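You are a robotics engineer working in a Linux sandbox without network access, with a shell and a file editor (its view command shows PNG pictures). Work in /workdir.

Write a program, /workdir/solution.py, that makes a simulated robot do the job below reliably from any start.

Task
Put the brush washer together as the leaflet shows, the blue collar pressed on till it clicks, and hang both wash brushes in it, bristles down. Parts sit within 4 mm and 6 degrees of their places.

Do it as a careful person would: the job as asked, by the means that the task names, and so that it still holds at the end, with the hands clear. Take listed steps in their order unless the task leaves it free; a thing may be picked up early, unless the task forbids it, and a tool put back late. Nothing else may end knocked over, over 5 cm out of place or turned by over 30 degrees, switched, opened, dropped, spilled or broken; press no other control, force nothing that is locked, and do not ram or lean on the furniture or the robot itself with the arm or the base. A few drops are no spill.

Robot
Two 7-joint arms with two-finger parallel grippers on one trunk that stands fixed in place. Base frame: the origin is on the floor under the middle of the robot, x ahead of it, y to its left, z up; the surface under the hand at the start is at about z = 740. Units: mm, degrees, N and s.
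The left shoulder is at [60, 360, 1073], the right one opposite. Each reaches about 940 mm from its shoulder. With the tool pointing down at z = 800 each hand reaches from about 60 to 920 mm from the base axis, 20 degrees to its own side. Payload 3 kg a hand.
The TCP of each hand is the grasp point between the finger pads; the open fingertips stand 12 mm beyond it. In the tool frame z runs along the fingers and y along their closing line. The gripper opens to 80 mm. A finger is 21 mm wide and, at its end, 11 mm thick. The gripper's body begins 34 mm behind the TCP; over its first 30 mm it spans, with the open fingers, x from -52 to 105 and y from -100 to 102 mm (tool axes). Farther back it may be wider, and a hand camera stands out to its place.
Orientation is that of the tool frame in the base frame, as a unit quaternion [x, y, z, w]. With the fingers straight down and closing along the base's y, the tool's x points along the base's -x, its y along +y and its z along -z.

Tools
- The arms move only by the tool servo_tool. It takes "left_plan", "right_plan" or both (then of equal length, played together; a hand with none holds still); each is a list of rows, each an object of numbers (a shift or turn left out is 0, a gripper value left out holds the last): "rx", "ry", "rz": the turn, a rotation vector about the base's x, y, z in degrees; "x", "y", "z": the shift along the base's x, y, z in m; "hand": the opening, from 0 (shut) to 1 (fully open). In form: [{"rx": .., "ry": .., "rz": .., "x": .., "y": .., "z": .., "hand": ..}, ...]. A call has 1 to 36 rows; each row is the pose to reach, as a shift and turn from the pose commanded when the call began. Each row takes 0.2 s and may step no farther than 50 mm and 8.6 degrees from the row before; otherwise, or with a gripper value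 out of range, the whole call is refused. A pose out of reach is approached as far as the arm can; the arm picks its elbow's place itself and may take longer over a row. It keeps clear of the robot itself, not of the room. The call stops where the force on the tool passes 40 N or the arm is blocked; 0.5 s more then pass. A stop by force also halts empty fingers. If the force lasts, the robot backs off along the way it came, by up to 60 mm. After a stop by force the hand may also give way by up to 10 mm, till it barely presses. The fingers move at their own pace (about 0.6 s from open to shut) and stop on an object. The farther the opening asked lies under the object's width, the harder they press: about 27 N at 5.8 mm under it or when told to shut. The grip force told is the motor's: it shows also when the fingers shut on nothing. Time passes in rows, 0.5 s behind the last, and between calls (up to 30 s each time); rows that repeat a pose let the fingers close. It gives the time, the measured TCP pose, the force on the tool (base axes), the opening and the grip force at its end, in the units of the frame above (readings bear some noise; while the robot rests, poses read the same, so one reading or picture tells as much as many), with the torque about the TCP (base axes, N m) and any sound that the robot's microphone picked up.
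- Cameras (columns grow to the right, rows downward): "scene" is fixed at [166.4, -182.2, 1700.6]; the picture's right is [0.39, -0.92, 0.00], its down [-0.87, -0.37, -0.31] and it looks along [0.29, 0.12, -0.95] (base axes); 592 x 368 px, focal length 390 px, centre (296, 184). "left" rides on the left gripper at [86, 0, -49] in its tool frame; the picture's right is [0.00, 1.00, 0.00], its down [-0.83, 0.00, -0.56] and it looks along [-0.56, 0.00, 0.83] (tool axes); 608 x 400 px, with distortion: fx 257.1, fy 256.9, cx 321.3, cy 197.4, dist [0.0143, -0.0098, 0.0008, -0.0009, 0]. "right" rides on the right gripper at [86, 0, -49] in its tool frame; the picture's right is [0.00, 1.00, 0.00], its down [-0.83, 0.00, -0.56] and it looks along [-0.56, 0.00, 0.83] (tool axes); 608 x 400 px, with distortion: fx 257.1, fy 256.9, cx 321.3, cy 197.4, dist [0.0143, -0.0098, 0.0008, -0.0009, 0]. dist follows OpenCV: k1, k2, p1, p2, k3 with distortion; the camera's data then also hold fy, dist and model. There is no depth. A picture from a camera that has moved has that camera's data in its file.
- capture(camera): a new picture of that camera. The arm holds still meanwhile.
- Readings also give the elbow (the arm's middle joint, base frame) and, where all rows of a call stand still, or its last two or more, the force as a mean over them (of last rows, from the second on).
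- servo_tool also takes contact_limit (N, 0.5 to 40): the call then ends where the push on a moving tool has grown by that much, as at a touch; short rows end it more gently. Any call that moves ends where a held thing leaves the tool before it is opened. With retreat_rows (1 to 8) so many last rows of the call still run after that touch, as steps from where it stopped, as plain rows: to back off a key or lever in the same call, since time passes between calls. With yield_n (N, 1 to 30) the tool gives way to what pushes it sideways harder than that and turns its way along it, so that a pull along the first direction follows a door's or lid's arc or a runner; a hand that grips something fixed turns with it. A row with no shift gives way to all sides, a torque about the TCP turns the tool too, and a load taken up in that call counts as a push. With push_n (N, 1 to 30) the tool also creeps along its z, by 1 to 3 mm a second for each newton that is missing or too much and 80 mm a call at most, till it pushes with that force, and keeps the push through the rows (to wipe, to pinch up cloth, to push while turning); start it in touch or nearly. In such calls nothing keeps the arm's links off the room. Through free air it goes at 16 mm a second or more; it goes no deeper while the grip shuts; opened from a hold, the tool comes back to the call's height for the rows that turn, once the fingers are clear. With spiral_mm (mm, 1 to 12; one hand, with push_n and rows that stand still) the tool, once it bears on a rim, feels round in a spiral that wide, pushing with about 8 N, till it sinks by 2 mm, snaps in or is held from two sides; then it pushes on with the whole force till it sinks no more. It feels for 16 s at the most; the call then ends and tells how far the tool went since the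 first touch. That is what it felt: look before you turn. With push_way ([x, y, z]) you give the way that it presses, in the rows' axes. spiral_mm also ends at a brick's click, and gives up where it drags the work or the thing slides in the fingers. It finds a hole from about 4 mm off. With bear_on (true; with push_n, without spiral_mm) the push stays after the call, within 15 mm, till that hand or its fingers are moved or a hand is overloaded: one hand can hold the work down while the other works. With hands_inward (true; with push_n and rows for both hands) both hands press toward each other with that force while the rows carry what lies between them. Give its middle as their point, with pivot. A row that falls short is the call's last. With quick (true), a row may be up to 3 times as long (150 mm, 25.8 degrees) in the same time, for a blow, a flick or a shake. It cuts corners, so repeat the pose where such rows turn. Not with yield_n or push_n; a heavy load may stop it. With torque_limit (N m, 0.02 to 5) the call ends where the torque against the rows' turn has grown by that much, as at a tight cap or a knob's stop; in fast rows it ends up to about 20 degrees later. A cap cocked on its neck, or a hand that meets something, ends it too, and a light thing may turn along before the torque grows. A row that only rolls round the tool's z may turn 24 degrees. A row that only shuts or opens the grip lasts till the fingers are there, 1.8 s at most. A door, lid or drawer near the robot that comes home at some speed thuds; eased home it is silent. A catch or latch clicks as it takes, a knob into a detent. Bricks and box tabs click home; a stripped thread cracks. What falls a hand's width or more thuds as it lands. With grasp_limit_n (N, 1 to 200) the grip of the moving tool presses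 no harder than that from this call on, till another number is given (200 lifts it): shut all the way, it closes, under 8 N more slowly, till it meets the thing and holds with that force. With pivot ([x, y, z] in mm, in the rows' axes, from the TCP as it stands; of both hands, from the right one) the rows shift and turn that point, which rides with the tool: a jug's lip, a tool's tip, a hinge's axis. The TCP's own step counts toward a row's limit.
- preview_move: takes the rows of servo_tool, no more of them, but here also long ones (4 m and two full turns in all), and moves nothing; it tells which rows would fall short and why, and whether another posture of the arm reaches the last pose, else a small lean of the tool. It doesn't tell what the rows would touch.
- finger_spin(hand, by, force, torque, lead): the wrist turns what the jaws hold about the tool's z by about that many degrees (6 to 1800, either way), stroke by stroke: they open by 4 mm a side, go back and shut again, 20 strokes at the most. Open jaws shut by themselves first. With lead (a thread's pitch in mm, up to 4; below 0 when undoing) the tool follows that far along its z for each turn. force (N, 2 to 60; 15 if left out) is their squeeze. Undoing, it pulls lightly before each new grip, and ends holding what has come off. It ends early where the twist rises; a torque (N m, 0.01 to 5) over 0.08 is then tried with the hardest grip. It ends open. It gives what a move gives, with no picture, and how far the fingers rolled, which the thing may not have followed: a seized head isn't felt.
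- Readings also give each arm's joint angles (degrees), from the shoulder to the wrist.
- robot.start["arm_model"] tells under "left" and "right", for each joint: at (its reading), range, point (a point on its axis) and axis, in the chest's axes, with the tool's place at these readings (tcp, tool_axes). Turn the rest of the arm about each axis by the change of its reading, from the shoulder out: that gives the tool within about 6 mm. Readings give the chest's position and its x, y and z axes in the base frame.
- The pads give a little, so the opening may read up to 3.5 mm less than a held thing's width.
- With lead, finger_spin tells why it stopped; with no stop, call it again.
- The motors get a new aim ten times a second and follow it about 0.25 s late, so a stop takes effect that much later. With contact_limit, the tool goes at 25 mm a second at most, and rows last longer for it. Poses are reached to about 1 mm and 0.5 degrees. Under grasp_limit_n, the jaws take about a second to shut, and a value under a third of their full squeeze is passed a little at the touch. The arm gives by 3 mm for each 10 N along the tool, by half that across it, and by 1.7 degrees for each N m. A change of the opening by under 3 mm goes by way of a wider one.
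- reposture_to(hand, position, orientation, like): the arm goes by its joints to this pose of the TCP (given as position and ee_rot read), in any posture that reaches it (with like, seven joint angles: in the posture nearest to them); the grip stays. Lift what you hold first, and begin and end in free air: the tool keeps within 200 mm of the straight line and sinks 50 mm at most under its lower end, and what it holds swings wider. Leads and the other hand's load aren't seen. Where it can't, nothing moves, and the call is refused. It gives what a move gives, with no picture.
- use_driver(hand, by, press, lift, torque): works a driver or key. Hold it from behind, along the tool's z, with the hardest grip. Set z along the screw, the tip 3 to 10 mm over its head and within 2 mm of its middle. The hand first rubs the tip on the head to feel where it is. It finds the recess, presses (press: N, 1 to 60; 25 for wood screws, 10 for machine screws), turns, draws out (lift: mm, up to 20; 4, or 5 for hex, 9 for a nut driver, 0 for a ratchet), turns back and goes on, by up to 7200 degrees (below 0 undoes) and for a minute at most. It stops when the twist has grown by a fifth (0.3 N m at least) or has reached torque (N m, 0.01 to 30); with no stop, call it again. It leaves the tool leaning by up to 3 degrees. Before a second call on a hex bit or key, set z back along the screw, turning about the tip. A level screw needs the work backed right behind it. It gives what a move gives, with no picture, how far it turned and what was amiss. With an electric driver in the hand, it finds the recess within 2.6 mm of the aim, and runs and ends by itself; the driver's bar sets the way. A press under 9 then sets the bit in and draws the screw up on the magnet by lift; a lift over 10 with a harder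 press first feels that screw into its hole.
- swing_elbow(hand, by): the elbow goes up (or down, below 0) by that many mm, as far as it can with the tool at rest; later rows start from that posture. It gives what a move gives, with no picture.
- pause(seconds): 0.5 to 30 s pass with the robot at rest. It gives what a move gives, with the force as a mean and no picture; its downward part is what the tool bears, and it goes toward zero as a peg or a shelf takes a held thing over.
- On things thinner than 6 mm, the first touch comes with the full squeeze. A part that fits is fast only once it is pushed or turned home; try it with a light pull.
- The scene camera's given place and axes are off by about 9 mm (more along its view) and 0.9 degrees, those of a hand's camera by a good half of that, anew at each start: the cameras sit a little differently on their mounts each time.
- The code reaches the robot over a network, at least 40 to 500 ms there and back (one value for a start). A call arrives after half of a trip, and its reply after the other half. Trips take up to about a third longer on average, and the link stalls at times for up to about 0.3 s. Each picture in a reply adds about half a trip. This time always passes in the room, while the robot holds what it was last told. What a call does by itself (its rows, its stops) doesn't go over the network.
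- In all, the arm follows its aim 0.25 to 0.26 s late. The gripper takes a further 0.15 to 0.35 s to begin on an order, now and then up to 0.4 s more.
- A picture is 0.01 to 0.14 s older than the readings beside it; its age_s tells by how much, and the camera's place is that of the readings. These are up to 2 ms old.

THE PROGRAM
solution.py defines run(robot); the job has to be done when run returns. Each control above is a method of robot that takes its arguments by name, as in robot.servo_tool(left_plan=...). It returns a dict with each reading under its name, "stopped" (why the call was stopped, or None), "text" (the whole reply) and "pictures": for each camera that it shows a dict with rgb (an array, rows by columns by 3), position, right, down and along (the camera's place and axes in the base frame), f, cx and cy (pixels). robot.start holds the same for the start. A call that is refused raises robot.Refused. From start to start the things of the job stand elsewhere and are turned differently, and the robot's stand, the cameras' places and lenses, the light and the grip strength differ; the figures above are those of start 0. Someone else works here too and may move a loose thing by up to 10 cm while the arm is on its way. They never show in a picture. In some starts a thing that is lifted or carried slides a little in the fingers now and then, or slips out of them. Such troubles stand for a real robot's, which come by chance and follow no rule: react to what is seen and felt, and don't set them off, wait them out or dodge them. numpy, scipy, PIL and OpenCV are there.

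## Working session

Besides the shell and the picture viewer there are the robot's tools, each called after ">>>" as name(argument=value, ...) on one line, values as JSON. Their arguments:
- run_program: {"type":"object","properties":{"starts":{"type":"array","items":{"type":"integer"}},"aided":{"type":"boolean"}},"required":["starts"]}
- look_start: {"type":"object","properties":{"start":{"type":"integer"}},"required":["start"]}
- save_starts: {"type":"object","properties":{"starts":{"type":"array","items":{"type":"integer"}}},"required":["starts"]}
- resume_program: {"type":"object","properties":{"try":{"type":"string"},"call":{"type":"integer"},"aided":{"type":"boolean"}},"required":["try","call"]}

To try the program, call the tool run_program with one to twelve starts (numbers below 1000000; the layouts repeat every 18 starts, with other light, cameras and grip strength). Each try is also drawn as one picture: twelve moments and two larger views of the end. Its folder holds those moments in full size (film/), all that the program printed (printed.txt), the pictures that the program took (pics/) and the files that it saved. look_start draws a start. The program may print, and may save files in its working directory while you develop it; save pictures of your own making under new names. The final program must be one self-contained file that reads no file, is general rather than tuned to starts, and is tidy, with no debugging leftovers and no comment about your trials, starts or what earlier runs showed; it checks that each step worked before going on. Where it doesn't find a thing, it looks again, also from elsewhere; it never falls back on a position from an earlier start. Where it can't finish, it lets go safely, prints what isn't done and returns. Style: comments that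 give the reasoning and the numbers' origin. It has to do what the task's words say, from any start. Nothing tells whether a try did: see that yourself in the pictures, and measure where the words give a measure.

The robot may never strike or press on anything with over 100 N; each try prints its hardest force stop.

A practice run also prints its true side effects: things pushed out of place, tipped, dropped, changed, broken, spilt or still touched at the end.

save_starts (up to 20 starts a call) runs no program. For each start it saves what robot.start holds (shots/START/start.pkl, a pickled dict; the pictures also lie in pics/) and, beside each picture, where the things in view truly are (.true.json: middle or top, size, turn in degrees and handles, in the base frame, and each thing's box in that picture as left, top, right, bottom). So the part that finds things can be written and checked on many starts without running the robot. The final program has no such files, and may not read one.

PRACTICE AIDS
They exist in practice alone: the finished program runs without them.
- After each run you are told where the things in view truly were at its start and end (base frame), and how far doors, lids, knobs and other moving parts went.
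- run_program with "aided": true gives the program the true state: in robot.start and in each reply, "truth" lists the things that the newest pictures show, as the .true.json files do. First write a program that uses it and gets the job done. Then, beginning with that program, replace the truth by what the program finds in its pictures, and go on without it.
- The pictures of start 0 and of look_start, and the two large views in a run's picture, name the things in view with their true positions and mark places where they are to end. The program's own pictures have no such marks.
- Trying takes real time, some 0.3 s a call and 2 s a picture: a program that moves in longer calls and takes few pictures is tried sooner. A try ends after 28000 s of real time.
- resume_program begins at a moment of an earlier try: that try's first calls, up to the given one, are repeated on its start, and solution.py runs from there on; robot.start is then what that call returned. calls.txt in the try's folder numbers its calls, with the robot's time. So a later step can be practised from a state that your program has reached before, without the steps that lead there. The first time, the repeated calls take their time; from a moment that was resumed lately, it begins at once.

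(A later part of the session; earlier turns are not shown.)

```bash
cd /workdir; cat src/g_plan.py
```

```text
# ------------------------------------------------- choosing grips and places

# depth: how far a part goes down from first meeting the washer; press: the force (N) that seats it, if its
# own weight doesn't; fall: how far it may be left to slide down by itself where the hand doesn't fit lower.
Handling = namedtuple('Handling', 'depth press fall')
HANDLING = {'sieve': Handling(POT_RIM - POT_FLOOR, 0, 14), 'collar': Handling(8, 28, 0),
            'post': Handling(SOCKET_TOP - SOCKET_FLOOR, 12, 0), 'hanger': Handling(CAP_DEPTH, 12, 0),
            'yellow': Handling(SHOULDER, 0, 8), 'green': Handling(SHOULDER, 0, 8)}
LEEWAY = 1.5        # the least gap that is planned for: the arm lands within about 1 mm
END_FOR_END = shift(0, 0, POST_LENGTH) @ turn(Y, 180)

# tool: the tool's pose in the part's frame; width: the part's thickness there; flaw: how far it is from the ideal;
# hold: the part's pose in the tool frame once the fingers are shut.
Grip = namedtuple('Grip', 'tool width flaw hold')
PINCH = 4.0         # a grip on anything thinner is a mere pinch, good only for turning a part back


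def opening_for(width):
    """The fingers' gap to come at a part: 8 mm to spare on either side."""
    return min(80.0, width + 16 + 5 * (width > 50))


def grips(name):
    """The ways to hold a part. The fingers close across its axis, at the height z, and `lean` off that axis;
    on a lying part they are drawn `back` to keep their tips off the bench."""
    if name == 'sieve':     # by the knob, or by the stem if it has toppled and the knob lies on the bench
        holds = [(lean, 77, 12.6) for lean in (0, 20, 45, 60)] + [(lean, z, 5) for lean in (66, 75, 83) for z in (45, 53)]
        rows = [(spin, side * lean, z, 0, width, lean / 20) for spin, side in ((0, 1), (180, -1)) for lean, z, width in holds]
    elif name == 'collar':  # by the neck, the tips just over the flange
        rows = [(0, lean, 25 + abs(lean) / 6, 0, 59, abs(lean) / 4) for lean in (0, 12, -12)]
    elif name == 'hanger':  # by the cap, so that the push goes straight down the post
        rows = [(spin, side * lean, z, back, 18.4, lean / 20 + abs(z - 25) / 2 + back / 3 + 0.3 * (spin % 180 > 0))
                for spin in (0, 90, 180, 270) for side in (1, -1) for lean in (0, 15, 30, 45, 57, 66, 75)
                for z in (23, 25, 27, 29) for back in ((0, 4, 7) if lean > 45 else (0,))]
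    else:
        # These lie flat and must end upright. Gripped at a slant, the hand points downward at both ends of the trip.
        # A brush is best held by its thick part; the lower holds only serve to shift it.
        holds = ([(z, 10, (z - 86) / 50) for z in (86, 100, 112, 120)] if name == 'post' else
                 [(121, 14, 0), (126, 14, 0.1), (111, 14, 1), (177, 6.6, 4), (82, 8.6, 2), (38, 7.8, 4)])
        rows = [(spin + roll, side * lean, z, back, width, flaw + abs(lean - 57) / 14 + abs(roll) / 5 + back / 4)
                for spin in (0, 90, 180, 270) for roll in ((0,) if name == 'post' else (0, 10, -10))
                for side in (1, -1) for lean in (50, 57, 61, 66, 75, 85, 105) for z, width, flaw in holds
                for back in (3.5, 5, 7, 9, 11, 12.5)]
    tools = [turn(Z, spin) @ shift(np.sign(lean) * back, 0, z) @ turn(Y, lean) @ DOWN for spin, lean, z, back, *_ in rows]
    return [Grip(tool, width, flaw, inv(tool)) for tool, (*_, width, flaw) in zip(tools, rows)] + pinches(name)


def pinches(name):
    """The ways to take an overturned part by an edge, with the last 6 mm of the pads."""
    if name == 'sieve':     # by its disc, outside the feet; pads that meet it askew turn it straight
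        def tool(side, skew):
            return shift(35.5, 0, 11.4) @ turn(Y, skew) @ frame(-X, side * Y) @ shift(0, 0, -9)
        return [Grip(tool(side, skew), 2.2, 5 + skew / 6, inv(tool(side, 0))) for side in (1, -1) for skew in (0, 12, 24)]
    if name == 'collar':    # by its skirt, leaning as far as the camera on the low side allows
        tools = [shift(0, side * 46.15, -9.6) @ turn(Y, -37) for side in (1, -1)]
        return [Grip(tool, 3.3, 5, inv(tool)) for tool in tools]
    return []


def likenesses(thing):
    """The poses that describe a part as well as its own: a round one spun about its axis, the post end for end."""
    if thing.name in ('sieve', 'collar'):
        return [thing.T @ turn(Z, spin) for spin in range(0, 360, 20)]
    return [thing.T] + [thing.T @ END_FOR_END] * (thing.name == 'post')


def squared(hold):
    """A part's pose in the tool frame as the pads force it: its axis midway between them, its sides flat on them."""
    T = frame(hold[:3, 2] * (1, 0, 1), Y, hold[:3, 3] * (1, 0, 1))
    return T @ turn(Z, 90 * round(bearing((inv(T) @ hold)[:3, 0]) / 90))


def seat(name, things, like):
    """Where a part belongs in the washer. Of the turns that its symmetry allows, the one nearest to `like` is taken."""
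    pot = things['pot'].T
    if name in ('sieve', 'collar'):
        return frame(Z, like[:3, 0], apply(pot, (0, 0, POT_FLOOR if name == 'sieve' else COLLAR_SEAT)))
    if name == 'post':
        return pot @ shift(SOCKET_X, 0, SOCKET_FLOOR) @ turn(Z, 90 * round(bearing((inv(pot) @ like)[:3, 0]) / 90))
    if name == 'hanger':
        post = things['post'].T
        return post @ turn(Z, 90 * round(bearing((inv(post) @ pot)[:3, 0]) / 90)) @ shift(0, 0, POST_LENGTH - CAP_DEPTH)
    return frame(Z, like[:3, 0], apply(things['hanger'].T, (HOLE_X[name], 0, BAR_THICK)) - SHOULDER * Z)


def seats(name, things):
    step = {'hanger': 360, 'post': 90, 'sieve': 30, 'collar': 30}.get(name, 20)
    return np.array([seat(name, things, things['pot'].T @ turn(Z, spin)) for spin in range(0, 360, step)])


def withdrawn(tools, far):
    """The tools drawn back along their fingers."""
    return tools @ shift(0, 0, -far)


def landings(room, name, hold, width, places, depth, fall):
    """For a part held so: the tool's way from above each place down into it and out again, and a cost for how
    tight that is (inf if the hand doesn't fit)."""
    balls = hand_balls(min(80, width + 12))
    ways, cost = np.tile(np.eye(4), (len(places), 3, 1, 1)), np.full(len(places), np.inf)
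    for short in np.unique([0, fall / 2, fall]):
        tools = shift(0, 0, short) @ places @ inv(hold)
        gap = np.minimum.reduce([room.clearance(carried(balls, poses), skip=[name])
                                 for poses in (shift(0, 0, depth / 2) @ tools, tools, withdrawn(tools, 45))])
        new = np.where(gap > LEEWAY, 4 / np.maximum(gap, 1) + short / 4, np.inf)
        better = new < cost
        ways[better] = np.stack([shift(0, 0, depth + 40 - short) @ tools, tools, withdrawn(tools, 45)], 1)[better]
        cost[better] = new[better]
    return ways, cost + 5 * (1 - places[:, 2, 2])       # a part is best laid down as it will sit


def stand_offs(room, name, tool, width):
    """The distances from which the open hand can come straight at a grip."""
    far = np.array([0, 15, 32, 50, 70, 95, 125, 160])
    gap = room.clearance(carried(hand_balls(opening_for(width)), [withdrawn(tool, d) for d in far]), skip=[name])
    return list(far[(np.minimum.accumulate(gap) > LEEWAY) & (gap > 13) & (far >= 50)])


def open_grips(room, thing, shunned=()):
    """The grips that the hand has room for on a part as it lies, best first: (cost, the part's pose, grip)."""
    name, options = thing.name, []
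    for lie in likenesses(thing):
        downward = [grip for grip in grips(name) if (lie @ grip.tool)[2, 2] < -0.5]
        for width in {grip.width for grip in downward}:
            some = [grip for grip in downward if grip.width == width]
            tools = lie @ np.array([grip.tool for grip in some])
            gap = room.clearance(carried(hand_balls(opening_for(width)), tools), skip=[name])
            # Only the pads may touch the part itself.
            gap[part_clearance(carried(hand_balls(width + 5), tools), Thing(name, lie)) < 0.8] = 0
            options += [(grip.flaw + 3 / room_left + 2 * sum(max(apart(tool, T)) < 8 for _, T in shunned), lie, grip)
                        for grip, tool, room_left in zip(some, tools, gap) if room_left > LEEWAY]
    # Grips that differ only by a few mm are alike to the arm, so just the best of each kind is kept.
    kinds, tools = [], np.empty((0, 4, 4))
    for option in sorted(options, key=lambda option: option[0]):
        tool = option[1] @ option[2].tool
        if len(kinds) < 48 and (np.abs(tools - tool)[:, :3] > (0.1, 0.1, 0.1, 8)).any((1, 2)).all():
            lifted = carried(hand_balls(option[2].width), [shift(0, 0, up) @ tool for up in range(0, 61, 12)])
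            if room.clearance(lifted, skip=[name]).min() > LEEWAY and stand_offs(room, name, tool, option[2].width):
                kinds, tools = kinds + [option], np.concatenate([tools, [tool]])
    return kinds


def plan_pick(room, arms, thing, places, depth, fall, shunned=()):
    """The best arm and grip to take a part to one of the places: (cost, arm, the part's pose, grip), or None."""
    kinds, best = open_grips(room, thing, shunned), None
    landed = {}
    for arm in arms if kinds else ():
        tools = np.array([lie @ grip.tool for _, lie, grip in kinds])
        q, cost = arm.rate(np.stack([withdrawn(tools, 70), tools, shift(0, 0, 60) @ tools], 1))
        cost += np.array([kind[0] for kind in kinds]) + sum(who is arm for who, _ in shunned)
        resting = np.hstack(arm.other.body(arm.other.chain.postures([arm.other.rest], arm.other.q)[0]))[0]
        cost[spacing(np.hstack(arm.body(q)), resting) < APART] = np.inf
        tried = 0
        for i in np.argsort(cost)[:np.isfinite(cost).sum()]:
            if best and (cost[i] >= best[0] or tried > 3):
                break
            _, lie, grip = kinds[i]
            if i not in landed:
                landed[i] = landings(room, thing.name, grip.hold, grip.width, places, depth, fall)
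            ways, tight = landed[i]
            fits = np.isfinite(tight)
            if fits.any():
                tried += 1
                total = cost[i] + (tight[fits] + arm.rate(ways[fits])[1]).min()
                if total < (best[0] if best else np.inf):
                    best = total, arm, lie, grip
    if best: print('   plan', thing.name, best[1].hand, 'cost %.1f' % best[0], 'grip at', best[3].tool[:3, 3], 'along', best[3].tool[:3, 2], 'x', best[3].tool[:3, 0]) # DEV
    return best


def free_spots(room, thing, tool=None):
    """Poses in which a part could be laid down on the board, where there is the most room round it."""
    name, board = thing.name, room.things['board'].T
    others = np.vstack([apply(other.T, SKIN[other.name]) for other in room.parts([name])])
    spots = apply(board, [(x, y, 0) for x in range(-90, 91, 30) for y in range(-180, 181, 30)])
    spots = spots[np.argsort(-np.minimum(cdist(spots[:, :2], others[:, :2]).min(1), 170) + np.abs(spots[:, 1]) / 20)]
    if name in ('sieve', 'collar'):     # set down on the rim they right themselves, from up to about 70 and 77 degrees
        attitudes = [turn(Y, -tip) for tip in ((0, 25, 48) if name == 'sieve' else (0, 62, 68))]
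    elif name == 'hanger':
        attitudes = [turn(X, roll) for roll in (0, 90, -90)]
    else:       # level, with the side up that the hand is on
        up = Z if abs(thing.T[2, 2]) < 0.5 or tool is None else -tool[:3, 2]
        attitudes = [turn(Y, -90) @ turn(Z, -90 * round(bearing(up @ thing.T[:3, :3]) / 90) if name == 'post'
                                         else -bearing(up @ thing.T[:3, :3]))]
    poses = []
    for attitude in attitudes:
        middle, low = apply(attitude, MIDDLE[name]), apply(attitude, SKIN[name])[:, 2].min()
        laid = np.array([shift(spot) @ turn(Z, yaw) @ shift(-middle[0], -middle[1], -low) @ attitude
                         for spot in spots[:30] for yaw in range(0, 360, 45)])
        # Lifted off the board, it must have room to the sides as well.
        raised = carried(part_balls(name, np.eye(4)), shift(0, 0, 14) @ laid)
        poses += list(laid[room.clearance(raised, skip=[name]) > 12][:16])
    return np.array(poses)


def watch_poses(target, points, blockers, across):
    """Poses from which a camera sees the points round a target, and their costs. A good one is near, not blocked
    by any of the balls, and looks square to `across`, the way in which the part may slide in the fingers."""
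    poses, costs = [], []
    for toward in range(-180, 180, 15):
        for dip in (22, 33, 45):
            for distance in (210, 250, 300, 370):
                eye = (viewpoint(target, toward, dip, distance) @ MOUNT)[:3, 3]
                rays = unit(points - eye)
                along = np.clip((blockers[:, :3] - eye) @ rays.T, 0, np.linalg.norm(points - eye, axis=1))
                off = np.linalg.norm(eye + along[..., None] * rays - blockers[:, None, :3], axis=2) - blockers[:, 3:]
                cost = (8 * (off.min(0) < 1).mean() + 1 / (1.15 - (heading(toward) @ across) ** 2)
                        + (distance - 210) / 70 + (dip - 22) / 25)
                for roll in (0, 40, -40):
                    poses.append(viewpoint(target, toward, dip, distance, roll))
                    costs.append(cost + abs(roll) / 80)
    return poses, np.array(costs)
```

```bash
cd /workdir; cat src/e_chain.py src/f_room.py
```

```text
# ------------------------------------------------------------------ the arms

DOWN = frame(-Z, -X)        # fingers straight down, camera toward the robot
MOUNT = frame((-0.5623, 0, 0.8269), Y, (86, 0, -48.7))      # the hand camera in the tool frame, as stated


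def hand_balls(gap):
    """The hand as balls (x, y, z, radius) in the tool frame, from the stated sizes and its pictures."""
    balls = []
    for side in (1, -1):
        # A finger's pad, its inner side and its back, which slopes outward by about 30 degrees.
        for z, out, radius in ((9, 3, 3), (3, 3, 3), (-4, 3, 3), (-11, 10, 4), (-19, 15, 5), (-28, 20, 6),
                               (9, 9.5, 3), (3, 13, 3), (-4, 17, 3), (-11, 20, 4), (-19, 23, 5), (-28, 27, 6)):
            balls += [(x * (10.5 - radius), side * (gap / 2 + out), z, radius) for x in (-1, 0, 1)]
        balls += [(x, side * (gap / 2 + out), 11, 1) for x in (-9.5, 9.5) for out in (1, 10)]      # the tip's corners
    # Its body is a block 64 wide and 204 long that begins 34 behind the TCP; small balls fill out its edges.
    # It is taken 3 to 6 mm larger, as a slight turn of the hand moves its ends a good deal.
    balls += [(0, y, z, 35) for y in np.linspace(-72, 72, 7) for z in (-65, -97)]
    balls += [(x, y, -42, 13) for x in (-24, 24) for y in np.linspace(-95, 95, 15)]
    balls += [(x, y, z, 14) for y in (-95, 95) for x, z in [(-8, -42), (8, -42)] + list(
        itertools.product((-24, 24), (-42, -56, -70, -86, -102, -118)))]
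    balls += [(x, y, z, 5) for x in (-47, -36) for y in (-11, 0, 11) for z in (-41, -55, -68)]     # the box at its back
    balls += [(abs(y) / 5 - 44, y, z, 11) for y in (-78, -56, -34, 34, 56, 78) for z in (-45, -64)]     # and its flanks
    balls += [(89, y, -53, 17) for y in (-4, 4)] + [(x, 0, -52 - 0.47 * (95 - x), 8) for x in (35, 50, 65)]  # the camera
    balls += [(0, 0, -135, 48), (45, -45, -132, 28), (45, 45, -132, 28), (0, 0, -195, 55), (0, 0, -250, 55)]
    return np.array(balls, float)


class Chain:
    """One arm's joints, from robot.start['arm_model']."""

    EASY = np.array([5, -10, 0, 130, 0, 60, -45.0])         # a posture with the elbow up, as the arms start
    SPAN = np.array([70, 90, 45, 90, 130, 130, 350.0])      # how readily each joint may leave it

    def __init__(self, model, chest, side):
        self.side = side        # 1 for the left arm, -1 for its mirror image on the right
        self.zero = np.array(model['at'], float)
        self.low, self.high = np.array(model['range'], float).T
        self.points = apply(chest, model['point'])
        self.axes = unit(np.array(model['axis']) @ chest[:3, :3].T)
        x, _, z = np.array(model['tool_axes'], float)
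        self.tool = chest @ frame(z, x, model['tcp'])

    def forward(self, q):
        """For rows of joint angles: the tool's poses, and the joints' places and axes."""
        q = np.radians(np.atleast_2d(q) - self.zero)
        T, places, axes = np.tile(np.eye(4), (len(q), 1, 1)), [], []
        for i in range(7):
            places.append(T[:, :3, :3] @ self.points[i] + T[:, :3, 3])
            axes.append(T[:, :3, :3] @ self.axes[i])
            K = np.cross(np.eye(3), self.axes[i])
            R = np.eye(3) + np.sin(q[:, i, None, None]) * K + (1 - np.cos(q[:, i, None, None])) * (K @ K)
            joint = np.tile(np.eye(4), (len(q), 1, 1))
            joint[:, :3, :3], joint[:, :3, 3] = R, self.points[i] - R @ self.points[i]
            T = T @ joint
        return T @ self.tool, np.stack(places, 1), np.stack(axes, 1)

    def balls(self, q):
        """The arm's links between shoulder and wrist as balls, for each row of joint angles."""
        tools, at, axes = self.forward(q)
        bend = at[:, 3] + 82 * unit(np.cross(axes[:, 3], axes[:, 4])) * np.sign(
            ((at[:, 4] - at[:, 3]) * np.cross(axes[:, 3], axes[:, 4])).sum(1, keepdims=True))
        balls = [(at[:, 1] + s * (at[:, 2] - at[:, 1]), r) for s, r in ((0, 100), (0.35, 80), (0.7, 80))] + [(at[:, 3], 100)]
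        balls += [(bend + s * (at[:, 4] - bend), 72) for s in (0.25, 0.45, 0.65, 0.85, 1)]
        # The forearm passes beside the wrist, and reaches 135 mm out along its cross axis.
        forearm, aside = unit(bend - at[:, 5]), self.side * unit(np.cross(tools[:, :3, 2], at[:, 6] - at[:, 5]))
        balls += [(at[:, 5] + back * forearm + out * aside, r) for back, out, r in (
            (0, 82, 74), (60, 85, 58), (120, 72, 52), (180, 45, 58))]
        return np.stack([np.column_stack([centre, np.full(len(at), r)]) for centre, r in balls], 1)

    def strain(self, q):
        """How awkward postures are, and its slope: far from the easy one, or near a joint's end."""
        under, over = np.maximum(self.low + 30 - q, 0) / 18, np.maximum(q - self.high + 30, 0) / 18
        away = (q - self.EASY) / self.SPAN
        return (away ** 2 + under ** 2 + over ** 2).sum(-1), 2 * away / self.SPAN + (over - under) / 9

    def solve(self, goals, seeds, relax=True):
        """Joint angles for each goal pose, starting from its seed, and their cost (inf if out of reach)."""
        goals, q = np.asarray(goals), np.array(seeds, float)
        for step in range(60 if relax else 12):
            T, at, axes = self.forward(q)
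            # Turns are weighed by a lever of 300 mm so that they compare with shifts.
            J = np.concatenate([np.cross(axes, T[:, None, :3, 3] - at) / 300, axes], 2).transpose(0, 2, 1)
            miss = np.hstack([(goals[:, :3, 3] - T[:, :3, 3]) / 300, Rotation.from_matrix(
                goals[:, :3, :3] @ T[:, :3, :3].transpose(0, 2, 1)).as_rotvec()])
            JJ = J @ J.transpose(0, 2, 1)
            back = J.transpose(0, 2, 1) @ np.linalg.inv(JJ + 1e-3 * np.eye(6))
            dq = np.degrees(back @ miss[..., None])[..., 0]
            if relax and step < 52:
                dq -= 150 * ((np.eye(7) - back @ J) @ self.strain(q)[1][..., None])[..., 0]
            dq /= np.maximum(1, np.abs(dq).max(1, keepdims=True) / 20)
            q = np.clip(q + dq, self.low + 6, self.high - 6)
        # Near a singular posture small corrections of the tool would take large joint moves.
        cost = self.strain(q)[0] + (0.15 / np.sqrt(np.linalg.eigvalsh(JJ)[:, 0] + 1e-9)) ** 2
        return q, np.where(np.linalg.norm(miss, axis=1) < 0.004, cost, np.inf)

    def postures(self, goals, near=None):
        """The best posture for each goal and its cost; one far from `near` costs a little more."""
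        seeds = [self.EASY + (0, 0, 0, 0, a, 0, b) for a in (-50, 50) for b in (-110, 0, 110)]
        seeds += [] if near is None else [near]
        q, cost = self.solve(np.repeat(goals, len(seeds), 0), np.tile(seeds, (len(goals), 1)))
        if near is not None:
            cost += np.linalg.norm(q - near, axis=1) / 400
        q, cost = q.reshape(len(goals), -1, 7), cost.reshape(len(goals), -1)
        return q[np.arange(len(goals)), cost.argmin(1)], cost.min(1)


def between(A, B, share):
    """The pose so far along the straight way from A to B."""
    R = Rotation.from_rotvec(share * rotvec(B @ inv(A)), degrees=True).as_matrix() @ A[:3, :3]
    return pose(R, A[:3, 3] + share * (B[:3, 3] - A[:3, 3]))


def apart(A, B):
    return norm(A[:3, 3] - B[:3, 3]), norm(rotvec(A @ inv(B)))


def paced(way, step, swing=7.5):
    """Poses along a way, at most `step` mm and `swing` degrees apart, easing in and out."""
    lengths = [max(d / step, a / swing, 1e-6) for d, a in (apart(A, B) for A, B in zip(way, way[1:]))]
    marks = np.r_[0, np.cumsum(lengths)]
    count = int(np.ceil(marks[-1])) + (2 if marks[-1] > 0.3 else 0)
    speed = np.minimum(1, np.minimum(np.arange(count) + 1, count - np.arange(count)) / 3 + 0.17)
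    index = np.interp(np.cumsum(speed) / speed.sum() * marks[-1], marks, np.arange(len(way)))
    return [between(way[min(int(i), len(way) - 2)], way[min(int(i), len(way) - 2) + 1], i - min(int(i), len(way) - 2))
            for i in index]


# ------------------------------------------------------------------ the room

TABLE = 740.0       # stated with the task
APART = 60.0        # the robot halts an arm whose hand comes within about 50 mm of the other one

# What is fixed to the board, and what stands round the bench, in the board's frame.
FIXTURES = [Box(lo, hi, step=1000) for lo, hi in (
    ((-165, -240, -BOARD_THICK), (165, 240, 0)),
    ((95, -38, 0), (125, -30, 8)), ((95, 40, 0), (125, 48, 8)),                 # the post's rests
    *(((x - 4, y - 10, 0), (x + 4, y + 10, 14)) for x in (-11.5, -113.5) for y in (-131, -196)),    # the brushes'
    ((300, -2000, 520), (2000, 2000, 2000)),        # a shelf
    ((530, -2000, 0), (2000, 2000, 2000)),          # the wall behind
    ((-2000, 680, 0), (2000, 2000, 2000)))]         # the wall on the left
SHEET = Box((0, -212, 0), (150, 212, 308), step=1000)       # the leaflet with its prop, in a frame that leans with it


_DBG = False # DEV
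class Setback(Exception):
    """Something did not go as expected; the step has to be begun anew."""


class NoWay(Setback):
    """An arm cannot get where it should."""


class Room:
    """Where the things are believed to be."""

    def __init__(self):
        self.things = {}
        self.doubted = set()        # things that have to be sought anew
        self.latched = False        # whether the collar's catch holds

    def listen(self, reply):
        """The collar snaps as its catch takes, and pops as it lets go."""
        if reply.get('heard'): print('      heard', reply['heard']) # DEV
        for sound in re.findall('snap|pop', str(reply.get('heard'))):
            self.latched = sound == 'snap'
        return reply

    def parts(self, but=()):
        return [thing for name, thing in self.things.items() if name not in ('board', 'leaflet', *but)]

    def clearance(self, balls, skip=()):
        """The narrowest gap between each set of balls and the room, up to 60 mm, leaving out the things named."""
        P, radius = balls[..., :3].reshape(-1, 3), balls[..., 3].ravel()
        gap = np.minimum(60, P[:, 2] - radius - TABLE)
        obstacles = [(thing.T, BOUNDS[thing.name], thing.solids) for thing in self.parts(skip)]
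        if 'board' in self.things:
            obstacles += [(self.things['board'].T, box, [box]) for box in FIXTURES]
        if 'leaflet' in self.things:
            obstacles.append((self.things['leaflet'].T @ turn(Y, 30), SHEET, [SHEET]))
        for T, bounds, solids in obstacles:
            local = apply(inv(T), P)
            near = np.flatnonzero(np.maximum(bounds.lo - local, local - bounds.hi).max(1) - radius < gap)
            for solid in solids if len(near) else ():
                gap[near] = np.minimum(gap[near], solid.distance(local[near]) - radius[near])
        return gap.reshape(balls.shape[:-1]).min(-1)

    def bears(self, thing):
        """Whether a part touches something without reaching into it, as far as pictures can tell."""
        gaps = [part_clearance(part_balls(other.name, other.T), thing) for other in self.parts([thing.name])]
        return abs(min(self.clearance(part_balls(thing.name, thing.T), skip=[thing.name]), *gaps) + 1) < 3.5


def carried(balls, poses):
    """The balls as they lie in each of the poses."""
    poses = np.asarray(poses)
    P = balls[:, :3] @ poses[:, :3, :3].transpose(0, 2, 1) + poses[:, None, :3, 3]
    return np.concatenate([P, np.broadcast_to(balls[:, 3:], (*P.shape[:2], 1))], 2)


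def part_balls(name, T):
    return np.column_stack([apply(T, SKIN[name]), np.ones(len(SKIN[name]))])


def part_clearance(sets, thing):
    """The narrowest gap between each set of balls and one thing."""
    P = apply(inv(thing.T), sets[..., :3].reshape(-1, 3))
    gaps = BOUNDS[thing.name].distance(P)
    near = gaps < sets[..., 3].ravel() + 10
    gaps[near] = np.minimum.reduce([solid.distance(P[near]) for solid in thing.solids])
    return (gaps.reshape(sets.shape[:-1]) - sets[..., 3]).min(-1)


def spacing(sets, balls):
    """The narrowest gap between each set of balls and one other set."""
    gaps = cdist(sets[..., :3].reshape(-1, 3), balls[:, :3]) - balls[:, 3]
    return (gaps.min(1).reshape(sets.shape[:-1]) - sets[..., 3]).min(-1)


# ------------------------------------------------------------ moving one arm

class Arm:
    def __init__(self, robot, hand, room):
        self.robot, self.hand, self.room = robot, hand, room
        chest = pose(np.array(robot.start['chest axes']).T, robot.start['chest position'])
        self.side = 1 if hand == 'left' else -1
        self.chain = Chain(robot.start['arm_model'][hand], chest, self.side)
        self.mount = Unknown(np.eye(4), (5, 5, 5, 0.7, 0.7, 0.7))       # the stated doubt of the camera's place
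        self.rest = shift((320, 440, 1090) if hand == 'left' else (290, -560, 1090)) @ DOWN     # high, beside the board
        self.other = None
        # The part in the fingers: its name, its pose in the tool frame and its thickness there.
        self.load, self.hold, self.width = None, None, None
        self.read(robot.start)

    def read(self, reply):
        def value(key):
            return np.array(reply[f'{self.hand}_{key}'], float)

        self.T = pose(Rotation.from_quat(value('ee_rot')).as_matrix(), value('position'))
        self.q, self.gap = value('joint angles'), float(value('finger_gap'))
        self.force = value('mean force' if f'{self.hand}_mean force' in reply else 'force') # DEV
        self.torque = value('torque') # DEV
        self.squeeze, self.reply = float(value('grasp_force')), self.room.listen(reply)

    def play(self, poses, opening=None, **options):
        """Moves the tool through the poses and tells why it stopped, if it did."""
        poses, start, stopped = list(poses), self.T, None
        while poses and not stopped:
            rows = []
            # A row's turn is a rotation vector, so one call must stay short of half a turn.
            while poses and len(rows) < 36 and apart(poses[0], start)[1] < 165:
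                last = poses.pop(0)
                step = np.r_[(last[:3, 3] - start[:3, 3]) / 1000, rotvec(last @ inv(start))]
                rows.append(dict(zip(('x', 'y', 'z', 'rx', 'ry', 'rz'), step.tolist())))
                if opening is not None:
                    rows[-1]['hand'] = opening / 80
            self.read(self.robot.servo_tool(**{f'{self.hand}_plan': rows}, **options))
            start, stopped = last, self.reply['stopped'] or 'leant on' in self.reply['text'] and 'the arm was blocked'
            self.check_load()
        return stopped

    def check_load(self):
        if self.load and THINNEST < self.gap < self.width - 5:      # the fingers may still be closing
            stopped = self.reply['stopped']
            self.read(dict(self.robot.pause(seconds=1), stopped=stopped))
        if self.load and self.gap < THINNEST:
            print('      lost:', self.reply['stopped'], self.gap, self.T[:3, 3], _extra(self)) # DEV
            name, self.load = self.load, None
            self.room.things[name].T = self.T @ self.hold       # where it was last, to be sought from
            self.room.doubted.add(name)
            raise Setback(f'the {name} has slipped out of the fingers')

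    def line(self, T, step=25, **options):
        """Goes straight to a pose. Two rows at rest let the arm catch up with its aim."""
        for _ in range(2):
            stopped = self.play(paced([self.T, T], step) + [T, T], **options)
            if stopped or max(apart(self.T, T)) < 4:
                return stopped
            print('      short', apart(self.T, T), _extra(self)) # DEV
        raise Setback(f'the {self.hand} arm fell short')

    def press(self, force, travel):
        """Pushes down with up to this force, a mm a row. The arm itself gives by up to 0.3 mm a newton."""
        self.play([shift(0, 0, -far) @ self.T for far in range(1, round(travel + 0.3 * force) + 4)], contact_limit=force)

    def grip(self, opening):
        self.play([self.T] * 4, opening)

    def look(self):
        arms = (self, self.other)
        picture = self.room.listen(self.robot.capture(camera=self.hand))['pictures'][self.hand]
        return View(picture, self.hand, self.mount, {a.hand: a.T for a in arms}, {a.hand: a.gap for a in arms})

    def tool_balls(self):
        balls = hand_balls(self.gap)
        return np.vstack([balls, part_balls(self.load, self.hold)]) if self.load else balls

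    def body(self, q):
        """The hand with its load, and the links, as balls for each posture."""
        return carried(self.tool_balls(), self.chain.forward(q)[0]), self.chain.balls(q)

    def clearance(self, q):
        """For each posture the narrowest gap to the room, to the other arm and to this arm's own foot."""
        hand, links = self.body(q)
        body, other = np.hstack([hand, links]), np.hstack(self.other.body(self.other.q))[0]
        feet = np.array([(60, y, z, 105.0) for y in (-360, 360) for z in (780, 880, 980)])
        return np.minimum.reduce([self.room.clearance(body, skip=[self.load]), spacing(hand, feet),
                                  spacing(body, other) - (APART - 22)])

    def route(self, goal):
        """Postures that lead to the goal in the clear, or None. Tries the joints' straight way, then
        ways by higher or nearer stops, shortest first."""
        seeds = np.linspace(self.q, goal, 3)
        tools = self.chain.forward(seeds)[0]
        tools[1, :3, 3] = (tools[0, :3, 3] + tools[2, :3, 3]) / 2
        lifts = [(0, 0, 50), (0, 0, 120), (0, 120 * self.side, 100), (0, 0, 220), (-90, 0, 60), (-90, 0, 170), (70, 0, 150),
                 (0, 250 * self.side, 180)]
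        stops, cost = self.chain.solve([shift(lift) @ T for T in tools for lift in lifts],
                                       np.repeat(seeds, len(lifts), 0), relax=False)
        stops = np.vstack([self.q, goal, self.chain.postures([self.rest])[0], stops])
        room_left = self.clearance(stops)
        first, middle, last = ([i for i in range(3 + k * len(lifts), 3 + (k + 1) * len(lifts))
                                if np.isfinite(cost[i - 3]) and room_left[i] > 15] for k in range(3))
        ways = [[]] + [[a] for a in [2] + first + middle + last] + [[a, b] for a in first for b in last]
        ways += [[a, m, b] for a in first[:3] for m in middle + [2] for b in last[:3]]

        def span(a, b):     # the joints near the shoulder move the hand the most
            return norm((stops[a] - stops[b]) * (3, 3, 2, 2, 1, 1, 1))

        @functools.cache
        def leg(a, b):
            q = np.linspace(stops[a], stops[b], 3 + int(span(a, b) / 7))
            # 25 mm is kept on the way, but where an end is tighter the margin may grow from there.
            far = cdist(self.chain.forward(q)[0][:, :3, 3], tools[::2, :3, 3])
            return q if (self.clearance(q) > np.minimum(25, (room_left[:2] - 3 + 0.1 * far).min(1))).all() else None

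        ways = [list(zip([0, *way], [*way, 1])) for way in ways]
        for way in sorted(ways, key=lambda way: sum(span(*ends) for ends in way)):
            if all(leg(*ends) is not None for ends in way):
                return np.vstack([leg(*ends) for ends in way])
        return None

    def repose(self, q, T):
        """Goes to the pose T by the joints, into the posture q."""
        try:
            self.read(self.robot.reposture_to(hand=self.hand, position=T[:3, 3].tolist(), like=q.tolist(),
                                              orientation=Rotation.from_matrix(T[:3, :3]).as_quat().tolist()))
        except self.robot.Refused:
            return
        self.check_load()

    def follow(self, way, T, opening=None):
        """Leads the tool where these postures would, ending in the pose T, and tells whether it got there."""
        poses = [self.T, *self.chain.forward(way[1:-1])[0], T]
        stopped = self.play(paced(poses, 22 if self.load else 45) + [T], opening)
        if np.abs(self.q - way[-1]).max() > 25 or stopped: print('      follow', self.hand, self.q.round(), way[-1].round(), apart(self.T, T), stopped) # DEV
        if stopped and re.search('force|blocked', stopped):
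            raise Setback(f'the {self.hand} arm met something on its way')
        # The robot picks its own posture, which may drift off the planned one and toward a joint's end.
        strayed = np.abs(self.q - way[-1]).max() > 25 or max(apart(self.T, T)) > 6
        if strayed and self.clearance(np.linspace(self.q, way[-1], 12)).min() > 15:
            self.repose(way[-1], T)
        return max(apart(self.T, T)) < 8

    def rate(self, ways):
        """For each way (poses to go through in straight lines) the posture to begin in, and the worst cost on it."""
        first, cost = self.chain.postures(ways[:, 0], self.q)
        q = first
        for k in range(ways.shape[1]):
            if k:
                before, (q, strain) = q, self.chain.solve(ways[:, k], q, relax=False)
                cost = np.maximum(cost, np.where(np.abs(q - before).max(1) < 60, strain, np.inf))
            cost[self.room.clearance(self.chain.balls(q), skip=[self.load]) < 12] = np.inf
        return first, cost

    def go(self, goals, cost=0.0, margin=20, opening=None):
        """Travels to the best of the poses that can be reached in the clear, and tells which that was.
        A goal may also be a way to be taken next; the arm then goes to its first pose."""
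        ways = np.array(goals).reshape(len(goals), -1, 4, 4)
        cost = np.zeros(len(ways)) + cost
        cost[self.room.clearance(carried(self.tool_balls(), ways[:, 0]), skip=[self.load]) < margin] = np.inf
        order = np.argsort(cost)[:np.isfinite(cost).sum()]
        for batch in (order[i:i + 30] for i in range(0, len(order), 30)):
            q, strain = self.rate(ways[batch])
            total = np.where(self.clearance(q) < margin, np.inf, cost[batch] + strain)
            if _DBG: print('go batch', self.hand, len(order), np.isfinite(strain).sum(), np.isfinite(total).sum()) # DEV
            for i in np.argsort(total)[:min(4, np.isfinite(total).sum())]:
                way = self.route(q[i])
                if _DBG: print('go', self.hand, batch[i], '%.1f' % total[i], q[i], 'route' if way is not None else None, self.clearance(np.array([self.q, q[i]]))) # DEV
                if way is not None and self.follow(way, ways[batch[i], 0], opening):
                    return batch[i]
        raise NoWay(f'the {self.hand} arm has no clear way')

    def park(self):
        if apart(self.T, self.rest)[0] > 20:
            self.go([self.rest])

    def make_room(self):
        """Sends the other arm to its rest; if this one bars its way, this one goes first."""
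        try:
            self.other.park()
        except NoWay:
            self.park()
            self.other.park()


def viewpoint(target, toward, dip, distance, roll=0):
    """The tool's pose for its camera to look at a point, along the bearing `toward` and down by `dip`."""
    sight = heading(toward) * np.cos(np.radians(dip)) - Z * np.sin(np.radians(dip))
    return frame(sight, heading(toward + 90), target - distance * sight) @ turn(Z, roll) @ inv(MOUNT)
```

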